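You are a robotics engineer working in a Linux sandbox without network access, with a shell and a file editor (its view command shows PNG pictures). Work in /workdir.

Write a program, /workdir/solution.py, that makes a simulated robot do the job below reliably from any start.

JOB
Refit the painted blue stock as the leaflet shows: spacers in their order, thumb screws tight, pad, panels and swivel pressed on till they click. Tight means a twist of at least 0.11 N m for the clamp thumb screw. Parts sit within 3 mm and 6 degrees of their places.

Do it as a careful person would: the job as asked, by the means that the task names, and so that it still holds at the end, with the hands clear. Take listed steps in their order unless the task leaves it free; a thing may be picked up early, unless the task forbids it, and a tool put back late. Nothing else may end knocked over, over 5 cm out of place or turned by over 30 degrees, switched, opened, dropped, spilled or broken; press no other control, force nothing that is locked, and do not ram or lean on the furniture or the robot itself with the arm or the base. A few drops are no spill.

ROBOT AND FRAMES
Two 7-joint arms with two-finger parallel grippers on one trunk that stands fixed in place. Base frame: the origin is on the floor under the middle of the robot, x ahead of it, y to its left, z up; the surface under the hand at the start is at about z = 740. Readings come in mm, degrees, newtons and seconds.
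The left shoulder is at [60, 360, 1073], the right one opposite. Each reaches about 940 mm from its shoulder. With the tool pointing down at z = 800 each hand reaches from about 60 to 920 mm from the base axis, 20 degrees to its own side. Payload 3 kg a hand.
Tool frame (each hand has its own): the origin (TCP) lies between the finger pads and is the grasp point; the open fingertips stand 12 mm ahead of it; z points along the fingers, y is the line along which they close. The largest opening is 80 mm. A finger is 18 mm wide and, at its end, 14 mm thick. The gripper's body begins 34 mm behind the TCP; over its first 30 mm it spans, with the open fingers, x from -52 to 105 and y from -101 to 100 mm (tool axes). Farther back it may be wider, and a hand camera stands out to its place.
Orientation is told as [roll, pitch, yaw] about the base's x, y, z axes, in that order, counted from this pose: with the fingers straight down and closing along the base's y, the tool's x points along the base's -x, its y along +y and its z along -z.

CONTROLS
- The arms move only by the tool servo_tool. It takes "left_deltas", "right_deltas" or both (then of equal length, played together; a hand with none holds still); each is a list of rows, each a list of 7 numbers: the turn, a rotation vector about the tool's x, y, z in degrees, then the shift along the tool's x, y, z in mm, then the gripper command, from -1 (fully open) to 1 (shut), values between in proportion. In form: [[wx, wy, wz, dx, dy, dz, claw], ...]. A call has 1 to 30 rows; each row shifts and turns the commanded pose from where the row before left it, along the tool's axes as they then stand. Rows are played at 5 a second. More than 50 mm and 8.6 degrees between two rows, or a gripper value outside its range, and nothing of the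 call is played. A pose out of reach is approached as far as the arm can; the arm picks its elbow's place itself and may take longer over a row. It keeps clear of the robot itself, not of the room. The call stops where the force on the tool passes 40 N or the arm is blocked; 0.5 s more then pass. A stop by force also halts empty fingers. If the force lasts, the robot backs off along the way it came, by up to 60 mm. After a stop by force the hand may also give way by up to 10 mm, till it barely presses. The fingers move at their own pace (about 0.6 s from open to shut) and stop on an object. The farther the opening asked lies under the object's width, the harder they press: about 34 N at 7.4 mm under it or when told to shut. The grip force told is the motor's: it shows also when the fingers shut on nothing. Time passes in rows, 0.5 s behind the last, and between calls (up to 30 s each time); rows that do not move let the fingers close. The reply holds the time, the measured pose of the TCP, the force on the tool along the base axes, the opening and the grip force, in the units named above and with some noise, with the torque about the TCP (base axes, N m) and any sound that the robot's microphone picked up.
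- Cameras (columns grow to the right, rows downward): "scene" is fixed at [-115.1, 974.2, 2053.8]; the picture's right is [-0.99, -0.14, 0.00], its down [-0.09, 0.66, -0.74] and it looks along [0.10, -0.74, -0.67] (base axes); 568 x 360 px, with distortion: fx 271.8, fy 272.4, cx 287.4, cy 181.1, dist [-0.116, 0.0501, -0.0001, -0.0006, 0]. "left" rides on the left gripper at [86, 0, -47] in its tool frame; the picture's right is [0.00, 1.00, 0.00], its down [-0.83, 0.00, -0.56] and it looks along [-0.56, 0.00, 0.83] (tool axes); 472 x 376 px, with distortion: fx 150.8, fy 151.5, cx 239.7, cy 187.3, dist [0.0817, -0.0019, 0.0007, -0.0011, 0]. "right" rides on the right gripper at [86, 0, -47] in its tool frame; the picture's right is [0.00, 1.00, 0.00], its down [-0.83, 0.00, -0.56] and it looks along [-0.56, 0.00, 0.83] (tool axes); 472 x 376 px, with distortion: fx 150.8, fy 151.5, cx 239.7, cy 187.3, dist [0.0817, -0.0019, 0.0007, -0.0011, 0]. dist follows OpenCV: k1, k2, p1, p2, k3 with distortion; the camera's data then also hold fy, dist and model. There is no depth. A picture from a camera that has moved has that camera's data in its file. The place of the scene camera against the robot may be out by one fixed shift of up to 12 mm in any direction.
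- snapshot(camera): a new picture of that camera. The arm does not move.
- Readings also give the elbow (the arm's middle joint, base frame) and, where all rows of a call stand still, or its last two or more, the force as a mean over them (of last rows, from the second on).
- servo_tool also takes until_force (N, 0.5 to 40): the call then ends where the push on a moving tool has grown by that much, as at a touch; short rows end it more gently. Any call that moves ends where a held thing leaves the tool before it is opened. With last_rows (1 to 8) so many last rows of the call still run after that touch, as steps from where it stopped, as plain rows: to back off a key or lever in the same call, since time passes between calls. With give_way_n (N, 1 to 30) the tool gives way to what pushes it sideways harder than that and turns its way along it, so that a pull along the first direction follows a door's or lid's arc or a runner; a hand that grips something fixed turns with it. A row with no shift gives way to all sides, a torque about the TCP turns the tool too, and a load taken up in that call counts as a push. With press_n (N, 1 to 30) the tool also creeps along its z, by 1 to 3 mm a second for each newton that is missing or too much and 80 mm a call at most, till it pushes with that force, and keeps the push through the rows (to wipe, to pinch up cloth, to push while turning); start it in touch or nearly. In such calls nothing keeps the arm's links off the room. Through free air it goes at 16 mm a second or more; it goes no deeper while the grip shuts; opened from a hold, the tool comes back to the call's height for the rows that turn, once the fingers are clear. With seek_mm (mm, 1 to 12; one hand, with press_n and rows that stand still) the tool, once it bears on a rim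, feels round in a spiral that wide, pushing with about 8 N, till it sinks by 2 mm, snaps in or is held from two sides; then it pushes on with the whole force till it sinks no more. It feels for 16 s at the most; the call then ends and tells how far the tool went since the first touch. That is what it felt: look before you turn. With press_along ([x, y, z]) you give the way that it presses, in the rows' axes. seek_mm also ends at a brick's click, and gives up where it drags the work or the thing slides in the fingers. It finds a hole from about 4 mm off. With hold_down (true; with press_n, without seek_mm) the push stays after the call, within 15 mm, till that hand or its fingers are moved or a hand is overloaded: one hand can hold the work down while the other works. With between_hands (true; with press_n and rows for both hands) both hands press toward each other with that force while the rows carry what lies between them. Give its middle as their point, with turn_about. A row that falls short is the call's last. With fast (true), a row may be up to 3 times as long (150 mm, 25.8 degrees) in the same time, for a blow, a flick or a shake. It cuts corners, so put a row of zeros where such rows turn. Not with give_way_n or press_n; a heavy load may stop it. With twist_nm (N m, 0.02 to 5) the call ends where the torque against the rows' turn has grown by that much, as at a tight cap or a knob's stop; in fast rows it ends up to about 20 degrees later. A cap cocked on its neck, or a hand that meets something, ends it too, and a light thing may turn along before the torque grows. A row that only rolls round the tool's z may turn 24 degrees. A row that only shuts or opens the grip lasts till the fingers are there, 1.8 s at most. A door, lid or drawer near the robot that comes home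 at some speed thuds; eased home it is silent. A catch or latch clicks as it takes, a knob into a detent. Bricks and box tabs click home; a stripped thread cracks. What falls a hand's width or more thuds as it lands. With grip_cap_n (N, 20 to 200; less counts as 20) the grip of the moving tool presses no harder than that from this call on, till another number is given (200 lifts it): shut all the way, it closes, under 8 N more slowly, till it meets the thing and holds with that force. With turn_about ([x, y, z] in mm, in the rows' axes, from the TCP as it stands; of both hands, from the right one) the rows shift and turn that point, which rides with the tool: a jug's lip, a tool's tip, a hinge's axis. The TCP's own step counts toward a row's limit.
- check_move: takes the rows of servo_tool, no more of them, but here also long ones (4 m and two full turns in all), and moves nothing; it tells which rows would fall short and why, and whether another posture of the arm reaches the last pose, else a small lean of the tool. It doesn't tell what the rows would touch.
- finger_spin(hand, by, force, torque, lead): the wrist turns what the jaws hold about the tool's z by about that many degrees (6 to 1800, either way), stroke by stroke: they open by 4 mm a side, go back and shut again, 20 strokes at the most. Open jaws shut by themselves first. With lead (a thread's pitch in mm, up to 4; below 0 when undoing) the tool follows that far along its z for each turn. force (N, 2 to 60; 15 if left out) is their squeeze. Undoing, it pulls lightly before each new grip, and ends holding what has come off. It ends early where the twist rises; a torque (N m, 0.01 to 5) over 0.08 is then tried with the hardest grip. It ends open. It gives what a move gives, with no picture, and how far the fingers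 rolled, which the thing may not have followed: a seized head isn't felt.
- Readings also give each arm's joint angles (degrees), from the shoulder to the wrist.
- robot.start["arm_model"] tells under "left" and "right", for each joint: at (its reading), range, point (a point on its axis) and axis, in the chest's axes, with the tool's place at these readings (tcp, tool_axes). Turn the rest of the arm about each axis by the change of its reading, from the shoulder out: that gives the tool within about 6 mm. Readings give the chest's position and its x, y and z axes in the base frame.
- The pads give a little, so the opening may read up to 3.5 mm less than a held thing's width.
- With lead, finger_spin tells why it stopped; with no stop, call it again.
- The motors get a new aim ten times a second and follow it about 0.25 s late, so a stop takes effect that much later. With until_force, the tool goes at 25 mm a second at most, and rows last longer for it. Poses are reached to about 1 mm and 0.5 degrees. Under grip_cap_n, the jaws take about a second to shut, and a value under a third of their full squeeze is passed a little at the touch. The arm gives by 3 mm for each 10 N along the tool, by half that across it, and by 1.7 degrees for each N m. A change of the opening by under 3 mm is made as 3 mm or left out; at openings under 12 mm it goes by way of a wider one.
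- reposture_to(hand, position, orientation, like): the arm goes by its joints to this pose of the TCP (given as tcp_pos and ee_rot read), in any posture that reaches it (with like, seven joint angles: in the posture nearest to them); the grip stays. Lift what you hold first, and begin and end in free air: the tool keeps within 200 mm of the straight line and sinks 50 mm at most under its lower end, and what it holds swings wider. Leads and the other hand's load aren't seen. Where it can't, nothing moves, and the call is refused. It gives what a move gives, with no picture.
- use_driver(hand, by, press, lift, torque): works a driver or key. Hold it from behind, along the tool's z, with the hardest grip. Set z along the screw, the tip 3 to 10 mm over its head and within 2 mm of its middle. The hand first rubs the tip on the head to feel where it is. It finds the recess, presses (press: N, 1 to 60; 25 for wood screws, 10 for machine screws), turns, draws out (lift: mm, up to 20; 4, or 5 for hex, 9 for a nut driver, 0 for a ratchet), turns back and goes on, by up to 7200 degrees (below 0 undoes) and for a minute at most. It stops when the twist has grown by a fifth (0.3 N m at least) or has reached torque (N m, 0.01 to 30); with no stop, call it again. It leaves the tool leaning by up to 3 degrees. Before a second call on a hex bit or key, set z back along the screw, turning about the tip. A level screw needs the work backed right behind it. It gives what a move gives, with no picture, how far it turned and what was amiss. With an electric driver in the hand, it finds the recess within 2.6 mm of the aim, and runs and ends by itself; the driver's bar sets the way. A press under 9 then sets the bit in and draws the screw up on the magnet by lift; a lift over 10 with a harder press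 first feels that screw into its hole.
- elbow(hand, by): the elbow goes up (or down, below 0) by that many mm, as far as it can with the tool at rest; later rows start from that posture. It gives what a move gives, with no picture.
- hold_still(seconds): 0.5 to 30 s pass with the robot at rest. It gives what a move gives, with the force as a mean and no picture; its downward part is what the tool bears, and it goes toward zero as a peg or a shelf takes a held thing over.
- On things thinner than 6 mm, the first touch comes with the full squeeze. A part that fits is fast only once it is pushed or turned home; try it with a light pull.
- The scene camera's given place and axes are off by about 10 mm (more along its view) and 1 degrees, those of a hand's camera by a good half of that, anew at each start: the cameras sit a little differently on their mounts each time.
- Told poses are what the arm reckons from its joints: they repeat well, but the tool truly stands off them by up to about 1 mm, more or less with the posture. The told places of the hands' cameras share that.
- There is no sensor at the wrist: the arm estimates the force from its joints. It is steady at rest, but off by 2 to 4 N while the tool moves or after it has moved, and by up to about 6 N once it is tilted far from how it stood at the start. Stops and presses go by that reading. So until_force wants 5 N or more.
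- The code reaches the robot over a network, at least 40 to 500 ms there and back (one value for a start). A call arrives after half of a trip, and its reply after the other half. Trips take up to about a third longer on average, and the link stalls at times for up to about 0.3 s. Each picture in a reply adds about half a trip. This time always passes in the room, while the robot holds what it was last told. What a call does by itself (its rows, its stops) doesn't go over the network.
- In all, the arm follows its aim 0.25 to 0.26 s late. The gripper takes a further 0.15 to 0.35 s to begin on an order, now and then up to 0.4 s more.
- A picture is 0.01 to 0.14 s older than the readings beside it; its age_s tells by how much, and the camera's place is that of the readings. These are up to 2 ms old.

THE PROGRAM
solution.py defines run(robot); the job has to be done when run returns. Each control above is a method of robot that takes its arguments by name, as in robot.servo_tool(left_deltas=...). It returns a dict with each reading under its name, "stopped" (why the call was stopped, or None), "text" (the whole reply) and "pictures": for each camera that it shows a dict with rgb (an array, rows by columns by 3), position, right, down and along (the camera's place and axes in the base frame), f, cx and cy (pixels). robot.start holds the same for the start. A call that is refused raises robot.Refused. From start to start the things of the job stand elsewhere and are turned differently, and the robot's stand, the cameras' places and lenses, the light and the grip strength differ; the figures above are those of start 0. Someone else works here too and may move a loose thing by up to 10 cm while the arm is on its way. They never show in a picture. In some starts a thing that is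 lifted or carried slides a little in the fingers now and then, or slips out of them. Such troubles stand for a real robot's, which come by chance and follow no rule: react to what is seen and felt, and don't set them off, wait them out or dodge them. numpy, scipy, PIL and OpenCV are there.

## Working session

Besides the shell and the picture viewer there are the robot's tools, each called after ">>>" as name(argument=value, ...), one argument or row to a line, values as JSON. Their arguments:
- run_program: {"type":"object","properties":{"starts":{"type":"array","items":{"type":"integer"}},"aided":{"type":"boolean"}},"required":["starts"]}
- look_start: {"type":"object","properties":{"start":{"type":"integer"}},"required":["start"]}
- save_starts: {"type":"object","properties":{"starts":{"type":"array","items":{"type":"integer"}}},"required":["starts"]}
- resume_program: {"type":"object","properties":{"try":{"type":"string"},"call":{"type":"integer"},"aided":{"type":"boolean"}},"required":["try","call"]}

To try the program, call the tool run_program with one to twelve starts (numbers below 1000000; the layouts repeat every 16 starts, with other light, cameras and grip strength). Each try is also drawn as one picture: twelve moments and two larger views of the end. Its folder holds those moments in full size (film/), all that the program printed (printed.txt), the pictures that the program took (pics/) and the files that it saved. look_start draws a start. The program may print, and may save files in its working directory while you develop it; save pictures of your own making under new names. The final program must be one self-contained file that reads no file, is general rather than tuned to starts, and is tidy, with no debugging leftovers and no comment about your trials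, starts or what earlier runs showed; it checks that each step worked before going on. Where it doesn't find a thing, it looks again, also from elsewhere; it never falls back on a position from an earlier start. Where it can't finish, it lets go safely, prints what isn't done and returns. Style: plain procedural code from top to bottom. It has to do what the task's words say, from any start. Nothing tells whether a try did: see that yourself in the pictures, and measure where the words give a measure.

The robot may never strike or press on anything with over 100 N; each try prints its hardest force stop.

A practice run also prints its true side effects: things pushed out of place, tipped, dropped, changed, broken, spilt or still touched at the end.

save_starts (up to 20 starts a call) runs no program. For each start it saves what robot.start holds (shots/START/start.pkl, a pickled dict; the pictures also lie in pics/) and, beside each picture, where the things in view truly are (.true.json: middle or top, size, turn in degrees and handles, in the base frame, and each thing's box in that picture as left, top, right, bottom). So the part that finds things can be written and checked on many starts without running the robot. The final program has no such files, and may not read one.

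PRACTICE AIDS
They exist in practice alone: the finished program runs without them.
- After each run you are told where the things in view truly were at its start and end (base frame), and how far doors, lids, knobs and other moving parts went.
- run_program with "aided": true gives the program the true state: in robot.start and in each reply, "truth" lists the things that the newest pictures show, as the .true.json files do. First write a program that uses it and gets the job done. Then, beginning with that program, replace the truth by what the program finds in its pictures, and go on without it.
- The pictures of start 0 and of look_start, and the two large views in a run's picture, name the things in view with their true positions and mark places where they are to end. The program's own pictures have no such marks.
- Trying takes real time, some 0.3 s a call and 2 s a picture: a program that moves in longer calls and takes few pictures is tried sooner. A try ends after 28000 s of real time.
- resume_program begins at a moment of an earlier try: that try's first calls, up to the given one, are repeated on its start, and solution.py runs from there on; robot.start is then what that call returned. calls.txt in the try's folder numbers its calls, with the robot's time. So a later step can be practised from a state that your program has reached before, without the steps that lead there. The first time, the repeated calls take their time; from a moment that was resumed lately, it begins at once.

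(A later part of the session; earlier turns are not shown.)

>>> run_program(
  starts=[1,2,3,4,5,6],
  aided=true,
)

```text
start 1: the program ran to its end; ended at 502 s after 480 calls; force stops 0; side effects: none; picture: runs/045_start1/film.png
truly, at the start (base frame, mm): white butt spacer middle [585.0, -214.0, 771.0], turned 0.0 degrees; grey butt spacer middle [585.0, -109.0, 771.0], turned 0.0 degrees; orange butt spacer middle [585.0, -162.0, 771.0], turned 0.0 degrees; blue cheek rest middle [417.0, -44.0, 771.0], turned 140.0 degrees; black recoil pad middle [585.0, -268.0, 771.0], turned 0.0 degrees; clamp thumb screw middle [358.0, 242.0, 749.0], turned -129.0 degrees; clamp thumb screw middle [474.0, 114.0, 765.0], turned -51.0 degrees; carbon side panel middle [637.0, 502.0, 764.0], turned -179.0 degrees; rubber grip panel middle [444.0, 339.0, 762.0], turned 69.0 degrees; push button swivel middle [419.0, 395.0, 784.0], turned 0.0 degrees; blue butt stock middle [576.0, 192.0, 785.0], turned -90.0 degrees; stock leaflet middle [813.0, 136.0, 873.0], turned -89.0 degrees; beige work board middle [530.0, 120.0, 764.0], turned -90.0 degrees; wooden rod handle middle [810.0, 595.0, 811.0], turned -90.0 degrees
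truly, at the end (base frame, mm): white butt spacer middle [577.0, 23.0, 784.0], turned 0.0 degrees; grey butt spacer middle [585.0, -90.0, 764.0], turned 0.0 degrees; orange butt spacer middle [585.0, -162.0, 771.0], turned 0.0 degrees; blue cheek rest middle [441.0, 213.0, 771.0], turned -90.0 degrees; black recoil pad middle [585.0, -268.0, 771.0], turned 0.0 degrees; clamp thumb screw middle [358.0, 242.0, 749.0], turned -129.0 degrees; clamp thumb screw middle [473.0, 113.0, 766.0], turned -141.0 degrees; carbon side panel middle [637.0, 502.0, 764.0], turned -179.0 degrees; rubber grip panel middle [444.0, 339.0, 762.0], turned 69.0 degrees; push button swivel middle [419.0, 395.0, 784.0], turned 0.0 degrees; beige work board middle [530.0, 120.0, 764.0], turned -90.0 degrees; blue butt stock middle [576.0, 194.0, 785.0], turned -90.0 degrees; stock leaflet middle [813.0, 136.0, 873.0], turned -89.0 degrees; brass rod guide middle [665.0, 645.0, 767.0], turned -90.0 degrees; patch tin middle [665.0, 740.0, 767.0], turned -90.0 degrees; wooden rod handle middle [810.0, 595.0, 811.0], turned -90.0 degrees
trying again: a part has been moved
trying again: something is in the way of the grey spacer
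trying again: the grey spacer was not gripped well
trying again: the grey spacer was not gripped well
trying again: the grey spacer was not gripped well

start 2: the program ran to its end; ended at 1495 s after 920 calls; force stops 0; side effects: none; picture: runs/045_start2/film.png
truly, at the start (base frame, mm): white butt spacer middle [635.0, -264.0, 771.0], turned 0.0 degrees; grey butt spacer middle [635.0, -159.0, 771.0], turned 0.0 degrees; orange butt spacer middle [635.0, -212.0, 771.0], turned 0.0 degrees; blue cheek rest middle [466.0, -235.0, 771.0], turned 93.0 degrees; black recoil pad middle [635.0, -318.0, 771.0], turned 0.0 degrees; clamp thumb screw middle [739.0, 278.0, 765.0], turned -77.0 degrees; clamp thumb screw middle [459.0, 192.0, 765.0], turned -54.0 degrees; carbon side panel middle [680.0, 420.0, 764.0], turned -90.0 degrees; rubber grip panel middle [617.0, 392.0, 762.0], turned -178.0 degrees; push button swivel middle [469.0, 345.0, 784.0], turned 0.0 degrees; blue butt stock middle [626.0, 143.0, 785.0], turned -90.0 degrees; beige work board middle [580.0, 70.0, 764.0], turned -90.0 degrees
truly, at the end (base frame, mm): white butt spacer middle [629.0, -27.0, 784.0], turned -1.0 degrees; grey butt spacer middle [629.0, -35.0, 784.0], turned 0.0 degrees; orange butt spacer middle [629.0, -43.0, 784.0], turned 0.0 degrees; blue cheek rest middle [590.0, 70.0, 785.0], turned -90.0 degrees; black recoil pad middle [628.0, -61.0, 785.0], turned -1.0 degrees; clamp thumb screw middle [807.0, 274.0, 754.0], turned -177.0 degrees; carbon side panel middle [681.0, 421.0, 764.0], turned -90.0 degrees; rubber grip panel middle [619.0, 392.0, 762.0], turned -178.0 degrees; stock leaflet middle [930.0, 193.0, 873.0], turned -88.0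 degrees; wooden rod handle middle [860.0, 545.0, 811.0], turned -90.0 degrees; square oil bottle middle [900.0, 615.0, 792.0], turned -90.0 degrees; yellow spout cap middle [810.0, 615.0, 772.0], turned -90.0 degrees; blue butt stock middle [629.0, 144.0, 785.0], turned -91.0 degrees; brass rod guide middle [715.0, 595.0, 767.0], turned -90.0 degrees; square solvent bottle middle [900.0, 695.0, 795.0], turned -90.0 degrees; red spout cap middle [810.0, 695.0, 772.0], turned -90.0 degrees
trying again: a part has been moved
trying again: the second thumb screw cannot be gripped for its seat
trying again: the second thumb screw cannot be gripped for its seat
trying again: the second thumb screw cannot be gripped for its seat
trying again: the second thumb screw cannot be gripped for its seat

start 3: the program ran to its end; ended at 1394 s after 967 calls; force stops 0; side effects: none; picture: runs/045_start3/film.png
truly, at the start (base frame, mm): white butt spacer middle [635.0, -364.0, 771.0], turned 0.0 degrees; grey butt spacer middle [635.0, -259.0, 771.0], turned 0.0 degrees; orange butt spacer middle [635.0, -312.0, 771.0], turned 0.0 degrees; blue cheek rest middle [458.0, -405.0, 771.0], turned -170.0 degrees; black recoil pad middle [635.0, -418.0, 771.0], turned 0.0 degrees; clamp thumb screw middle [766.0, 186.0, 749.0], turned -37.0 degrees; clamp thumb screw middle [477.0, 54.0, 766.0], turned 89.0 degrees; carbon side panel middle [755.0, 100.0, 748.0], turned -87.0 degrees; rubber grip panel middle [563.0, 367.0, 762.0], turned -144.0 degrees; push button swivel middle [469.0, 245.0, 784.0], turned 0.0 degrees; blue butt stock middle [626.0, 43.0, 785.0], turned -90.0 degrees; beige work board middle [580.0, -30.0, 764.0], turned -90.0 degrees
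truly, at the end (base frame, mm): white butt spacer middle [638.0, -127.0, 784.0], turned 0.0 degrees; grey butt spacer middle [638.0, -135.0, 784.0], turned 0.0 degrees; orange butt spacer middle [639.0, -143.0, 784.0], turned 0.0 degrees; blue cheek rest middle [598.0, -30.0, 785.0], turned -90.0 degrees; black recoil pad middle [638.0, -160.0, 785.0], turned 0.0 degrees; clamp thumb screw middle [766.0, 186.0, 749.0], turned -37.0 degrees; carbon side panel middle [755.0, 100.0, 748.0], turned -87.0 degrees; stock leaflet middle [892.0, -58.0, 873.0], turned -86.0 degrees; blue butt stock middle [636.0, 45.0, 785.0], turned -90.0 degrees; beige work board middle [590.0, -29.0, 764.0], turned -90.0 degrees
trying again: there is no way to move the carbon panel
trying again: there is no way to move the carbon panel
trying again: there is no way to move the carbon panel
trying again: there is no way to move the carbon panel

start 4: the program ran to its end; ended at 1408 s after 996 calls; force stops 0; side effects: none; picture: runs/045_start4/film.png
truly, at the start (base frame, mm): white butt spacer middle [585.0, -214.0, 771.0], turned 0.0 degrees; grey butt spacer middle [585.0, -109.0, 771.0], turned 0.0 degrees; orange butt spacer middle [585.0, -162.0, 771.0], turned 0.0 degrees; blue cheek rest middle [413.0, 1.0, 771.0], turned 151.0 degrees; black recoil pad middle [585.0, -268.0, 771.0], turned 0.0 degrees; clamp thumb screw middle [513.0, 422.0, 766.0], turned -32.0 degrees; clamp thumb screw middle [501.0, 502.0, 766.0], turned -54.0 degrees; carbon side panel middle [698.0, 448.0, 755.0], turned 47.0 degrees; rubber grip panel middle [369.0, 286.0, 756.0], turned 52.0 degrees; push button swivel middle [419.0, 395.0, 784.0], turned 0.0 degrees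; blue butt stock middle [576.0, 193.0, 785.0], turned -90.0 degrees; beige work board middle [530.0, 120.0, 764.0], turned -90.0 degrees; stock leaflet middle [844.0, 108.0, 873.0], turned -87.0 degrees
truly, at the end (base frame, mm): white butt spacer middle [576.0, 22.0, 784.0], turned -1.0 degrees; grey butt spacer middle [575.0, 14.0, 784.0], turned -1.0 degrees; orange butt spacer middle [575.0, 6.0, 784.0], turned -1.0 degrees; blue cheek rest middle [538.0, 120.0, 785.0], turned -91.0 degrees; black recoil pad middle [574.0, -11.0, 785.0], turned -1.0 degrees; clamp thumb screw middle [551.0, 159.0, 808.0], turned 72.0 degrees; clamp thumb screw middle [549.0, 81.0, 808.0], turned -168.0 degrees; carbon side panel middle [601.0, 146.0, 805.0], turned 89.0 degrees; rubber grip panel middle [604.0, 291.0, 806.0], turned 89.0 degrees; push button swivel middle [606.0, 49.0, 815.0], turned -93.0 degrees; blue butt stock middle [578.0, 194.0, 785.0], turned -91.0 degrees; beige work board middle [532.0, 121.0, 764.0], turned -90.0 degrees; stock leaflet middle [844.0, 108.0, 873.0], turned -87.0 degrees
trying again: the orange spacer has slipped
done

start 5: the program ran to its end; ended at 1430 s after 1009 calls; force stops 1, the hardest at 40 N; side effects: none; picture: runs/045_start5/film.png
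truly, at the start (base frame, mm): white butt spacer middle [685.0, -264.0, 771.0], turned 0.0 degrees; grey butt spacer middle [685.0, -159.0, 771.0], turned 0.0 degrees; orange butt spacer middle [685.0, -212.0, 771.0], turned 0.0 degrees; blue cheek rest middle [523.0, -3.0, 771.0], turned 88.0 degrees; black recoil pad middle [685.0, -318.0, 771.0], turned 0.0 degrees; clamp thumb screw middle [492.0, 499.0, 766.0], turned -131.0 degrees; clamp thumb screw middle [573.0, 384.0, 762.0], turned -104.0 degrees; carbon side panel middle [697.0, 355.0, 760.0], turned 167.0 degrees; rubber grip panel middle [795.0, 322.0, 750.0], turned -1.0 degrees; push button swivel middle [519.0, 345.0, 784.0], turned 0.0 degrees; blue butt stock middle [676.0, 143.0, 785.0], turned -90.0 degrees; beige work board middle [630.0, 70.0, 764.0], turned -90.0 degrees; brass rod guide middle [765.0, 595.0, 767.0], turned -90.0 degrees; wooden rod handle middle [910.0, 545.0, 811.0], turned -90.0 degrees
truly, at the end (base frame, mm): white butt spacer middle [678.0, -27.0, 784.0], turned 0.0 degrees; grey butt spacer middle [678.0, -35.0, 784.0], turned 0.0 degrees; orange butt spacer middle [678.0, -43.0, 784.0], turned 0.0 degrees; blue cheek rest middle [638.0, 70.0, 785.0], turned -90.0 degrees; black recoil pad middle [678.0, -61.0, 785.0], turned 0.0 degrees; clamp thumb screw middle [651.0, 31.0, 808.0], turned -174.0 degrees; clamp thumb screw middle [652.0, 109.0, 808.0], turned -15.0 degrees; carbon side panel middle [701.0, 97.0, 805.0], turned -90.0 degrees; rubber grip panel middle [702.0, 243.0, 806.0], turned -90.0 degrees; push button swivel middle [709.0, 0.0, 815.0], turned -93.0 degrees; blue butt stock middle [678.0, 144.0, 785.0], turned -90.0 degrees; beige work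 board middle [632.0, 71.0, 764.0], turned -90.0 degrees; stock leaflet middle [926.0, 48.0, 873.0], turned -97.0 degrees
done

start 6: the program ran to its end; ended at 1428 s after 969 calls; force stops 1, the hardest at 40 N; side effects: none; picture: runs/045_start6/film.png
truly, at the start (base frame, mm): white butt spacer middle [635.0, -214.0, 771.0], turned 0.0 degrees; grey butt spacer middle [635.0, -109.0, 771.0], turned 0.0 degrees; orange butt spacer middle [635.0, -162.0, 771.0], turned 0.0 degrees; blue cheek rest middle [465.0, 4.0, 771.0], turned -140.0 degrees; black recoil pad middle [635.0, -268.0, 771.0], turned 0.0 degrees; clamp thumb screw middle [613.0, 410.0, 765.0], turned 114.0 degrees; clamp thumb screw middle [459.0, 283.0, 765.0], turned -36.0 degrees; carbon side panel middle [740.0, 430.0, 755.0], turned -118.0 degrees; rubber grip panel middle [412.0, 458.0, 750.0], turned 168.0 degrees; push button swivel middle [469.0, 395.0, 784.0], turned 0.0 degrees; blue butt stock middle [626.0, 193.0, 785.0], turned -90.0 degrees; beige work board middle [580.0, 120.0, 764.0], turned -90.0 degrees
truly, at the end (base frame, mm): white butt spacer middle [628.0, 22.0, 784.0], turned -1.0 degrees; grey butt spacer middle [627.0, 14.0, 784.0], turned -1.0 degrees; orange butt spacer middle [627.0, 6.0, 784.0], turned -1.0 degrees; blue cheek rest middle [588.0, 120.0, 785.0], turned -91.0 degrees; black recoil pad middle [628.0, -11.0, 785.0], turned -1.0 degrees; clamp thumb screw middle [601.0, 81.0, 808.0], turned -162.0 degrees; clamp thumb screw middle [602.0, 159.0, 808.0], turned 122.0 degrees; carbon side panel middle [652.0, 146.0, 805.0], turned -91.0 degrees; rubber grip panel middle [654.0, 292.0, 806.0], turned 89.0 degrees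; push button swivel middle [659.0, 50.0, 815.0], turned -91.0 degrees; blue butt stock middle [629.0, 194.0, 785.0], turned -91.0 degrees; beige work board middle [583.0, 121.0, 764.0], turned -90.0 degrees; stock leaflet middle [938.0, 144.0, 873.0], turned -104.0 degrees
done
```

```bash
cd /workdir; python3 dg.py 045
```

```text
045_start1 [] whit@54[CM !a part has been moved [refit, look_at_seat]] whit@129[h] grey@229[ !something is in the way of the grey spacer [refit, bring, bring_spacer, slide_in, level, touch] grey@272[ !the grey spacer was not gripped well [refit, bring, bring_spacer, fetch, pick]] grey@347[ !the grey spacer was not gripped well [refit, bring, bring_spacer, fetch, pick]]
      
045_start2 [] whit@59[h] grey@160[h] oran@226[h] reco@296[h] chee@434[Ch] firs@548[M !a part has been moved [refit, look_at_seat]] firs@564[Ch] seco@716[ !the second thumb screw cannot be gripped for its seat [refit, bring, drop_in, fetch]] seco@744[ !the second thumb screw cannot be gripped for its seat [refit, bring, drop_in, fetch]] seco@802[ !the second thumb screw cannot be gripped for its seat [refit, bring, drop_in, fetch]]
      
045_start3 [] whit@58[h] grey@151[h] oran@217[h] reco@285[h] chee@425[Ch NOTHOME] chee@539[ NOTHOME] chee@581[] firs@627[h] seco@698[ !there is no way to move the carbon panel [refit, bring, drop_in, fetch, set_aside]] seco@742[ !there is no way to move the carbon panel [refit, bring, drop_in, fetch, set_aside]] seco@817[ !there is no way to move the carbon panel [refit, bring, drop_in, fetch, set_aside]]
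      
045_start4 [' 995  1408 END real 832'] whit@54[Ch] grey@186[h] oran@257[S !the orange spacer has slipped [refit, bring, bring_spacer, slide_in, level, touch_down, chec] oran@294[h] reco@360[h] chee@514[h] firs@602[Chhh] seco@716[hhh] rubb@795[h] carb@863[h] swiv@930[hh]
      whi 1.0/0, gre 1.7/0, ora 1.5/0, rec 2.2/0, che 1.4/0, fir 0.7/0, sec 1.3/0, rub 1.0/0, car 0.5/0, swi 1.8/-2
045_start5 ['1008  1430 END real 863'] whit@59[Ch] grey@190[h] oran@256[h] reco@325[h] chee@461[hhhhhS] firs@563[h] seco@634[hh] rubb@717[hhhhhhhhh] carb@812[Chhhhhh] swiv@932[hhhhh]
      whi 1.8/0, gre 1.8/0, ora 1.8/0, rec 1.8/0, che 2.7/0, fir 0.5/0, sec 1.3/0, rub 0.6/0, car 1.3/0, swi 1.3/-3
045_start6 [' 968  1427 END real 821'] whit@55[Ch] grey@181[h] oran@249[h] reco@321[h] chee@466[h] firs@550[Ch] seco@654[Chhh] rubb@766[hh] carb@836[hhS] swiv@913[h]
      whi 1.0/0, gre 1.0/0, ora 1.0/0, rec 0.8/0, che 2.4/0, fir 0.7/0, sec 0.3/0, rub 0.7/0, car 0.5/0, swi 1.2/0
```

```bash
cd /workdir; wc -l src/*; ls runs | tail -12; cat lg.sh; cat mkall.sh; cat opt.sh; cat ed.py
```

```text
   73 src/a_head.py
  151 src/b_motion.py
  175 src/c_vision.py
  138 src/d_shapes.py
  199 src/e_scene.py
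  266 src/f_plan.py
  186 src/g_look.py
  121 src/h_handle.py
  228 src/i_seat.py
  100 src/j_run.py
 1637 total
042_start0
042_start1
042_start3
042_start5
043_start0
044_start0
045_start1
045_start2
045_start3
045_start4
045_start5
045_start6
#!/bin/sh
d=$(ls -d /workdir/runs/*start$1/ | tail -1); cut -c1-${2:-200} ${d}log.txt
#!/bin/sh
cd /workdir; cat src/[a-j]_*.py "$@" > solution.py; python3 -m pyflakes solution.py 2>/dev/null | head; python3 -c "import ast;ast.parse(open('solution.py').read())"
#!/bin/sh
# usage: opt.sh 'python lines'  -> builds traced solution with options
cd /workdir; ./mkall.sh dev/trace.py; python3 - "$1" <<'P'
import sys
s=open('/workdir/solution.py').read().replace('#OPT', sys.argv[1]); open('/workdir/solution.py','w').write(s)
P
import sys
def sub(f, a, b, n=1):
    f = f if '/' in f else [x for x in __import__('glob').glob('/workdir/src/%s_*.py' % f)][0]
    s = open(f).read()
    assert s.count(a) >= 1, ('missing', f, a)
    assert n == 0 or s.count(a) == n, ('count', s.count(a), f, a)
    open(f, 'w').write(s.replace(a, b))
def fn(f, name, text):
    import re
    f = [x for x in __import__('glob').glob('/workdir/src/%s_*.py' % f)][0]
    s = open(f).read()
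    m = re.search(r'^def %s\(.*?(?=^\S|\Z)' % name, s, re.S | re.M)
    m2 = re.search(r'^def %s\(.*?\n(?=\n\n\S|\Z)' % name, s, re.S | re.M)
    assert m2, name
    end = m2.end()
    if not text: end = min(len(s), end + 2)
    open(f, 'w').write(s[:m2.start()] + (text.strip('\n') + '\n' if text else '') + s[end:])
```

```bash
cd /workdir; cat src/a_head* src/b_motion* src/d_shapes*
```

```text
"""Refits the blue butt stock: spacers, pad, cheek rest, thumb screws, panels and swivel.

Lengths are in mm. A pose is a pair (position, rotation matrix). The bench frame has the axes of
the stock and its origin on the floor under the place where the stock is first found.
"""
import itertools
import math

import cv2
import numpy as np
from scipy.spatial.transform import Rotation

X, Y, Z = np.eye(3)
DOWN = np.diag([-1.0, 1.0, -1.0])
HANDS = ("left", "right")
SIDE = {"left": 1.0, "right": -1.0}
S = {}


class Trouble(Exception):
    """A step did not work; it may be tried again."""


# ---------------------------------------------------------------- geometry

def vec(*values):
    return np.array(values, float)


def unit(v):
    return v / np.linalg.norm(v)


def turn(vector):
    """Rotation matrix of a rotation vector given in degrees."""
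    return Rotation.from_rotvec(np.radians(vector)).as_matrix()


def angle_of(R):
    return np.degrees(Rotation.from_matrix(R).as_rotvec())


def heading(v):
    return math.degrees(math.atan2(v[1], v[0]))


def wrap(angle):
    return (angle + 180.0) % 360.0 - 180.0


def upright(yaw=0.0, roll=0.0, pitch=0.0):
    """Tool pointing down with this yaw, then leant about the x and the y axis."""
    return turn(vec(roll, pitch, 0)) @ turn(yaw * Z) @ DOWN


def lean_and_yaw(R):
    """Splits a tool rotation into a lean (rotation vector) and a yaw."""
    axis = np.cross(-Z, R[:, 2])
    size = np.linalg.norm(axis)
    lean = axis / max(size, 1e-9) * math.degrees(math.atan2(size, -R[2, 2]))
    return lean, heading((turn(-lean) @ R @ DOWN)[:, 0])


def at(pose, points):
    return pose[0] + np.asarray(points, float) @ pose[1].T


def chain(a, b):
    return at(a, b[0]), a[1] @ b[1]


def inverse(pose):
    return -pose[1].T @ pose[0], pose[1].T


# ---------------------------------------------------------------- moving the arms

STIFFNESS = 2.2


def call(name, **arguments):
    S["reply"] = getattr(S["robot"], name)(**arguments)
    S["clicks"] += any(line.startswith("heard") and ("snap" in line or "click" in line)
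                       for line in S["reply"]["text"].split("\n"))
    return S["reply"]


def tool(hand):
    reply = S["reply"]
    R = Rotation.from_euler("xyz", reply[hand + "_ee_rot"], degrees=True).as_matrix()
    return np.array(reply[hand + "_tcp_pos"], float), R @ DOWN


def force(hand):
    return np.array(S["reply"][hand + "_ft_force"], float)


def opening(hand):
    return S["reply"][hand + "_grip_width"]


def other(hand):
    return HANDS[hand == "left"]


def take_pose_as_aim(hand):
    S["command"][hand] = S["aim"][hand] = tool(hand)


def row(hand, spin=(0, 0, 0), shift=(0, 0, 0)):
    return [*map(float, spin), *map(float, shift), float(np.clip(1 - S["jaws"][hand] / 40, -1, 1))]


def rows_between(hand, start, end, step, spin=8.0):
    whole = angle_of(start[1].T @ end[1])
    count = max(1, math.ceil(max(np.linalg.norm(end[0] - start[0]) / step, np.linalg.norm(whole) / spin)))
    shift = (end[0] - start[0]) / count
    return [row(hand, whole / count, (start[1] @ turn(whole * i / count)).T @ shift) for i in range(count)]


def move(hand, p, R=None, jaws=None, step=45.0, guard=None, rest=0, via=()):
    """Moves along straight lines; with guard it ends at a touch. Returns whether it was stopped."""
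    start = S["command"][hand]
    p = np.asarray(p, float)
    R = S["aim"][hand][1] if R is None else R
    if jaws is not None:
        S["jaws"][hand] = jaws
    poses = [start, *via, (p, R)]
    rows = [r for a, b in zip(poses, poses[1:]) for r in rows_between(hand, a, b, step)] + [row(hand)] * rest
    extra = {"until_force": guard} if guard else {}
    for first in range(0, len(rows), 30):
        stopped = call("servo_tool", **{hand + "_deltas": rows[first:first + 30]}, **extra)["stopped"]
        if stopped:
            break
    now = tool(hand)
    if stopped:
        way = p - start[0]
        gentle = guard and "changed by" in stopped and not via and np.linalg.norm(angle_of(start[1].T @ R)) < 1.5
        reached = start[0] + way * ((now[0] - start[0]) @ way) / max(way @ way, 1e-9)
        S["command"][hand] = (reached, R) if gentle else now
        S["aim"][hand] = (S["command"][hand][0], R if gentle else now[1])
        return True
    miss, twist = now[0] - p, angle_of(R.T @ now[1])
    far = np.linalg.norm(miss) > 1.5 or np.linalg.norm(twist) > 1.5
    share = 1.0 if far else 0.5
    S["command"][hand] = (p + share * miss, R @ turn(share * twist))
    S["aim"][hand] = (p, R)
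    return False


def shift(hand, by, **options):
    return move(hand, S["aim"][hand][0] + by, **options)


def settle(hand, p, R=None, **options):
    """Moves, then corrects the small miss that is left. Returns whether it was stopped."""
    stopped = move(hand, p, R, **options)
    for _ in range(4):
        now = tool(hand)
        twist = np.linalg.norm(angle_of(S["aim"][hand][1].T @ now[1]))
        if stopped or (np.abs(now[0] - p).max() < 0.45 and twist < 0.35):
            break
        stopped = move(hand, p, guard=options.get("guard"))
    return stopped


def feel(hand, by, limit=5.0, step=1.5):
    """Creeps on until a touch; the aim then lies where the tool has got to. Returns how far that is."""
    start, R = S["aim"][hand]
    shift(hand, by, step=step, guard=limit)
    went = (tool(hand)[0] - start) @ unit(by)
    S["aim"][hand] = (start + went * unit(by), R)
    return went


def press(hand, way, newtons, **options):
    R = S["aim"][hand][1]
    call("servo_tool", **{hand + "_deltas": [row(hand)] * 3}, press_n=newtons,
         press_along=[float(v) for v in R.T @ way], **options)
    S["aim"][hand] = (tool(hand)[0], R)
    S["command"][hand] = (tool(hand)[0] + way * newtons / STIFFNESS, R)


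def shift_both(left, right, step=3.0):
    count = max(1, math.ceil(max(np.linalg.norm(left), np.linalg.norm(right)) / step))
    rows = {}
    for hand, by in zip(HANDS, (left, right)):
        p, R = S["command"][hand]
        rows[hand + "_deltas"] = [row(hand, shift=R.T @ by / count)] * count + [row(hand)] * 2
        S["command"][hand] = S["aim"][hand] = (p + by, R)
    if call("servo_tool", **rows)["stopped"]:
        raise Trouble("the two hands were stopped")


def both_places():
    return np.array([tool(hand)[0] for hand in HANDS])


def both_forces():
    return np.array([force(hand) for hand in HANDS])


def settle_both(goals, across):
    """Brings both hands to their goals and leaves their squeeze, along across, as it is."""
    for attempt in range(5):
        misses = goals - both_places()
        misses += np.outer((misses @ across).mean() - misses @ across, across)
        if attempt and np.abs(misses).max() < 0.45:
            break
        shift_both(*misses)


def grip(hand, jaws):
    S["jaws"][hand] = jaws
    call("servo_tool", **{hand + "_deltas": [row(hand)]})
    return opening(hand)


def check_grip(hand):
    if hand in S["held"]:
        name, _, width, _ = S["held"][hand]
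        if "left the tool" in (S["reply"]["stopped"] or "") or abs(opening(hand) - width) > 3:
            S["held"][hand][2] = math.inf
            raise Trouble("the %s has slipped" % name)


# ---------------------------------------------------------------- shapes
# A part's axes are those of the stock once the part is seated. Its "tint" is the least of some mixes of
# red, green, blue and a constant, the colours taken against the board's beige; in it the part is bright.
# A grip is a closing axis, a place for the TCP, the width there and a cost.

def box(x, y, z):
    return np.array([(a, b, c) for a in x for b in y for c in z], float)


def skin(x, y, z, spacing):
    """Points on the faces of a box."""
    grids = [np.linspace(low, high, math.ceil((high - low) / spacing) + 1) for low, high in (x, y, z)]
    points = box(*grids)
    return points[(np.isin(points[:, 0], x) | np.isin(points[:, 1], y) | np.isin(points[:, 2], z))]


def slab(length, width, radius, layers):
    """Convex body over a rounded rectangle; layers are pairs of height and inset."""
    arc = np.radians(np.linspace(0, 90, 5))
    return np.vstack([np.c_[sx * (length / 2 - radius + (radius - inset) * np.cos(arc)),
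                            sy * (width / 2 - radius + (radius - inset) * np.sin(arc)), np.full(5, z)]
                      for z, inset in layers for sx in (-1, 1) for sy in (-1, 1)])


def rod(start, end, radius):
    start, end = vec(*start), vec(*end)
    way = unit(end - start)
    across = unit(np.cross(way, X if abs(way[0]) < 0.7 else Y))
    ring = [radius * turn(way * angle) @ across for angle in range(0, 360, 24)]
    return np.vstack([start + ring, end + ring])


def prism(corners, low, high):
    return np.array([(x, y, z) for x, y in corners for z in (low, high)], float)


def shape_of(pieces, tint, contrast=0.15, unseen=(), **more):
    points = np.vstack([*pieces, *unseen])
    return dict(pieces=pieces, tint=tint, contrast=contrast, points=points,
                hull=skin(*zip(points.min(0), points.max(0)), 9), **more)


TABLE, BOARD, AXIS, TOP = 740.0, 752.0, 785.0, 804.0
COOL = ((-1.05, 0.0, 0.85, 0.0),)
DARK = ((-1.05, 0.0, 0.42, 0.21), (0.9, 0.0, -0.7, 0.03))
STEEL = ((-1.05, 0.0, 0.85, 0.0), (0.9, 0.0, -0.7, 0.1))
ON_EDGE = turn(90 * X)

OUTLINE = np.array([
    (68.4, -166.7), (-64.9, -166.9), (-64.8, -142.2), (-45.1, -138.8), (-45.1, -10.5), (-61.6, -6.9), (-60.3, 30.3),
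    (-56.1, 33.7), (-25.2, 29.6), (-7.4, 40.7), (-4.9, 48.9), (-6.4, 64.9), (-12.5, 70.9), (-46.4, 85.1),
    (-67.3, 114.5), (-68.5, 166.6), (-36.2, 166.4), (-33.3, 137.7), (-6.3, 123.5), (56.1, 128.0), (61.7, 123.4),
    (59.1, 68.7), (47.5, 41.8)])
BUTT, COMB, ROD_TIPS, ROD_MIDDLE = -167.5, -45.7, -205.0, 1.8
STOCK = shape_of(
    [prism(OUTLINE[list(corners)], -19, 19) for corners in
     ((0, 1, 2, 3), (0, 3, 4, 8, 9, 22), (4, 5, 6, 7, 8), (9, 10, 11, 12, 18, 19, 20, 21, 22), (12, 13, 14, 17, 18),
      (14, 15, 16, 17))] + [rod((ROD_MIDDLE + x, BUTT, 0), (ROD_MIDDLE + x, ROD_TIPS, 0), 3) for x in (-37.5, 37.5)],
    COOL, 0.25, outline=np.c_[OUTLINE, np.full(len(OUTLINE), 18.5)])


def plate(width, layers, tint, contrast, colour, seat, home):
    grips = [(Y, (x, 0, 20), width - 0.8, abs(x) / 3) for x in (0, -20, 20)]
    return shape_of([slab(134, 38.5, 15, layers) @ ON_EDGE], tint, contrast, kind="plate", colour=colour, grips=grips,
                    angles=(0, 0), spins=[], seat=(ROD_MIDDLE, seat, 0), clear=-25 * Y, thickness=width,
                    home=(9, home, 771.5))


def thumb_screw(y):
    pieces = [slab(25.6, 25.6, 12.8, ((-5.8, 0), (3.8, 0), (5.8, 2))),
              rod((0, 0, -6), (0, 0, -14), 6.2), rod((0, 0, -14), (0, 0, -30.8), 2.7)]
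    return shape_of(pieces, DARK, kind="screw", colour="dark", angles=(-8, 53), seat=(-25.7, y, 35.7), clear=5.5 * Z,
                    grips=[(turn(yaw * Z) @ Y, (0, 0, 0), 25.5, min(abs(yaw), 20) / 4) for yaw in (0, 8, -8, 16, -16, 60, -60)],
                    spins=[turn(yaw * Z) for yaw in range(30, 360, 30)], rest=turn(-67 * Y))


SPACER = ((-3.8, 0), (3.8, 0))
SPACERS = ("white spacer", "grey spacer", "orange spacer")
SCREWS = ("first thumb screw", "second thumb screw")
PARTS = {
    SPACERS[0]: plate(8, SPACER, ((-0.4, 0.0, 0.9, 0.0),), 0.15, "white", BUTT - 4, -407),
    SPACERS[1]: plate(8, SPACER, COOL, 0.1, "grey", BUTT - 12, -302),
    SPACERS[2]: plate(8, SPACER, ((1.05, -0.96, -0.25, 0.0),), 0.15, "orange", BUTT - 20, -354.5),
    "recoil pad": plate(25.5, ((-12.6, 3), (-8.6, 0), (12.6, 0)), DARK, 0.15, "dark", BUTT - 37, -460.5),
    "cheek rest": shape_of(
        [np.vstack([box((x,), (-59.5, 59.5), (-z, z)) for x, z in ((16, 17.7), (0, 17.7), (-12.3, 11.5), (-14.5, 2))]),
         rod((16, -39, 0), (63.3, -39, 0), 3.9), rod((16, 39, 0), (63.3, 39, 0), 3.9)],
        COOL, unseen=[box((0, 16), (-59, 59), (-19, 19))], kind="cheek", colour="blue", angles=(0, 0),
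        grips=[(X, (0.75, y, 4), 30.6, abs(y) / 3) for y in (0, -15, 15)],
        spins=[], seat=(COMB - 16, -74.5, 0), clear=-35 * X),
    SCREWS[0]: thumb_screw(-35.5),
    SCREWS[1]: thumb_screw(-113.5),
    "rubber panel": shape_of(
        [slab(58, 38, 12, ((0, 3), (3, 0), (9, 0), (12.2, 3)))], DARK, unseen=[box((-20, 20), (-3, 3), (-8,))],
        kind="panel", colour="dark", thickness=12, angles=(-30, 30),
        grips=[(X, (0, y, 12), 56.5, abs(y) / 2) for y in (0, -8, 8)] + [(Y, (x, 0, 12), 37, 3 + abs(x) / 4) for x in (0, -13, 13)],
        spins=[turn(180 * Z)], seat=(24.0, 98.4, 19), clear=3.5 * Z),
    "carbon panel": shape_of(
        [slab(32, 110, 7.5, ((3.5, 0), (7.8, 0), (9.2, 1.5)))], DARK,
        unseen=[box((-3, 3), (-38, 38), (-8,)), box((-16, 16), (-55, 55), (0,))], kind="panel", colour="dark",
        thickness=9, angles=(-23, 23), grips=[(X, (0, y, 11.5), 31, abs(y) / 6) for y in (0, -15, 15, -30, 30)],
        spins=[turn(180 * Z)], seat=(24.3, -47.5, 19), clear=3.5 * Z),
    "swivel": shape_of(
        [rod((0, 0, 5), (0, 0, 7.2), 7), rod((0, -14.5, 25), (0, 14.5, 25), 1.9)], STEEL, 0.1,
        unseen=[rod((0, 0, -15.5), (0, 0, 5), 5), box((-2, 2), (-19, 19), (12, 22))], kind="swivel", colour="grey",
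        angles=(0, 0), grips=[(turn(facet * Z) @ X, (0, 0, 8.5), 12.8, 0) for facet in (11.25, -11.25)],
        spins=[turn(180 * Z)], seat=(32.3, -144.4, 25.5), clear=0 * Z, home=(-157, 202.5, 779.5))}

WORK_BOARD = box((-200, 108), (-502, 356), (TABLE, BOARD))
FIXTURES = [box((-172, -142), (182, 337), (BOARD, 772)), box((-72, -21), (266, 288), (BOARD, 764)),
            box((43, 64), (227, 328), (BOARD, 764)), box((-111, -99), (-393, -291), (BOARD, 764))]
FIXTURES += [box((-36, 54), (y - 13, y + 13), (BOARD, 764)) for y in (-302, -354.5, -407)]
PEGS = [rod((x, y, BOARD), (x, y, 788), 7.5)
        for x, y in ((-70, 14), (-77, 152), (-53, 174), (34, 133), (70, 97), (73, -140))]
NEIGHBOUR = [box((14, 330), (376, 700), (TABLE, 753)), box((60, 330), (425, 700), (TABLE, 800)),
             box((200, 330), (385, 700), (TABLE, 920))]
LEAFLET = [box((8 * i, 260), (-222, 222), (TABLE, TABLE + 11 * i + 6)) for i in range(25)]

GRIPPER_ROW = 335
CAMERA, SIGHT = vec(86, 0, -47), vec(-0.562, 0, 0.827)
FINGER = np.vstack([skin((-9, 9), (0, 14), (-3, 12.5), 4.7), skin((-10, 10), (0, 21), (-15, -9), 7),
                    skin((-13, 13), (0, 33), (-35, -25), 9)])
HAND_BODY = np.vstack([skin((-31, 31), (-101, 101), (-70, -34), 10), skin((-54, -25), (-17, 17), (-80, -45), 10),
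                       skin((31, 108), (-18, 18), (-83, -33), 10), skin((-45, 45), (-90, 50), (-230, -110), 25)])


def finger_pieces(jaws):
    """The fingers as the hand's camera sees them."""
    tip = box((-9, 9), (0, 14), (-12, 12.5))
    link = np.vstack([box((-10, 10), (0, 17), (-8,)), box((-16, 16), (0, 45), (-35,))])
    return [(piece + Y * jaws / 2) * vec(1, side, 1) for piece in (tip, link) for side in (-1, 1)]


def hand_points(*openings):
    fingers = np.vstack([FINGER + Y * jaws / 2 for jaws in openings])
    return np.vstack([fingers, fingers * vec(1, -1, 1), HAND_BODY])
```

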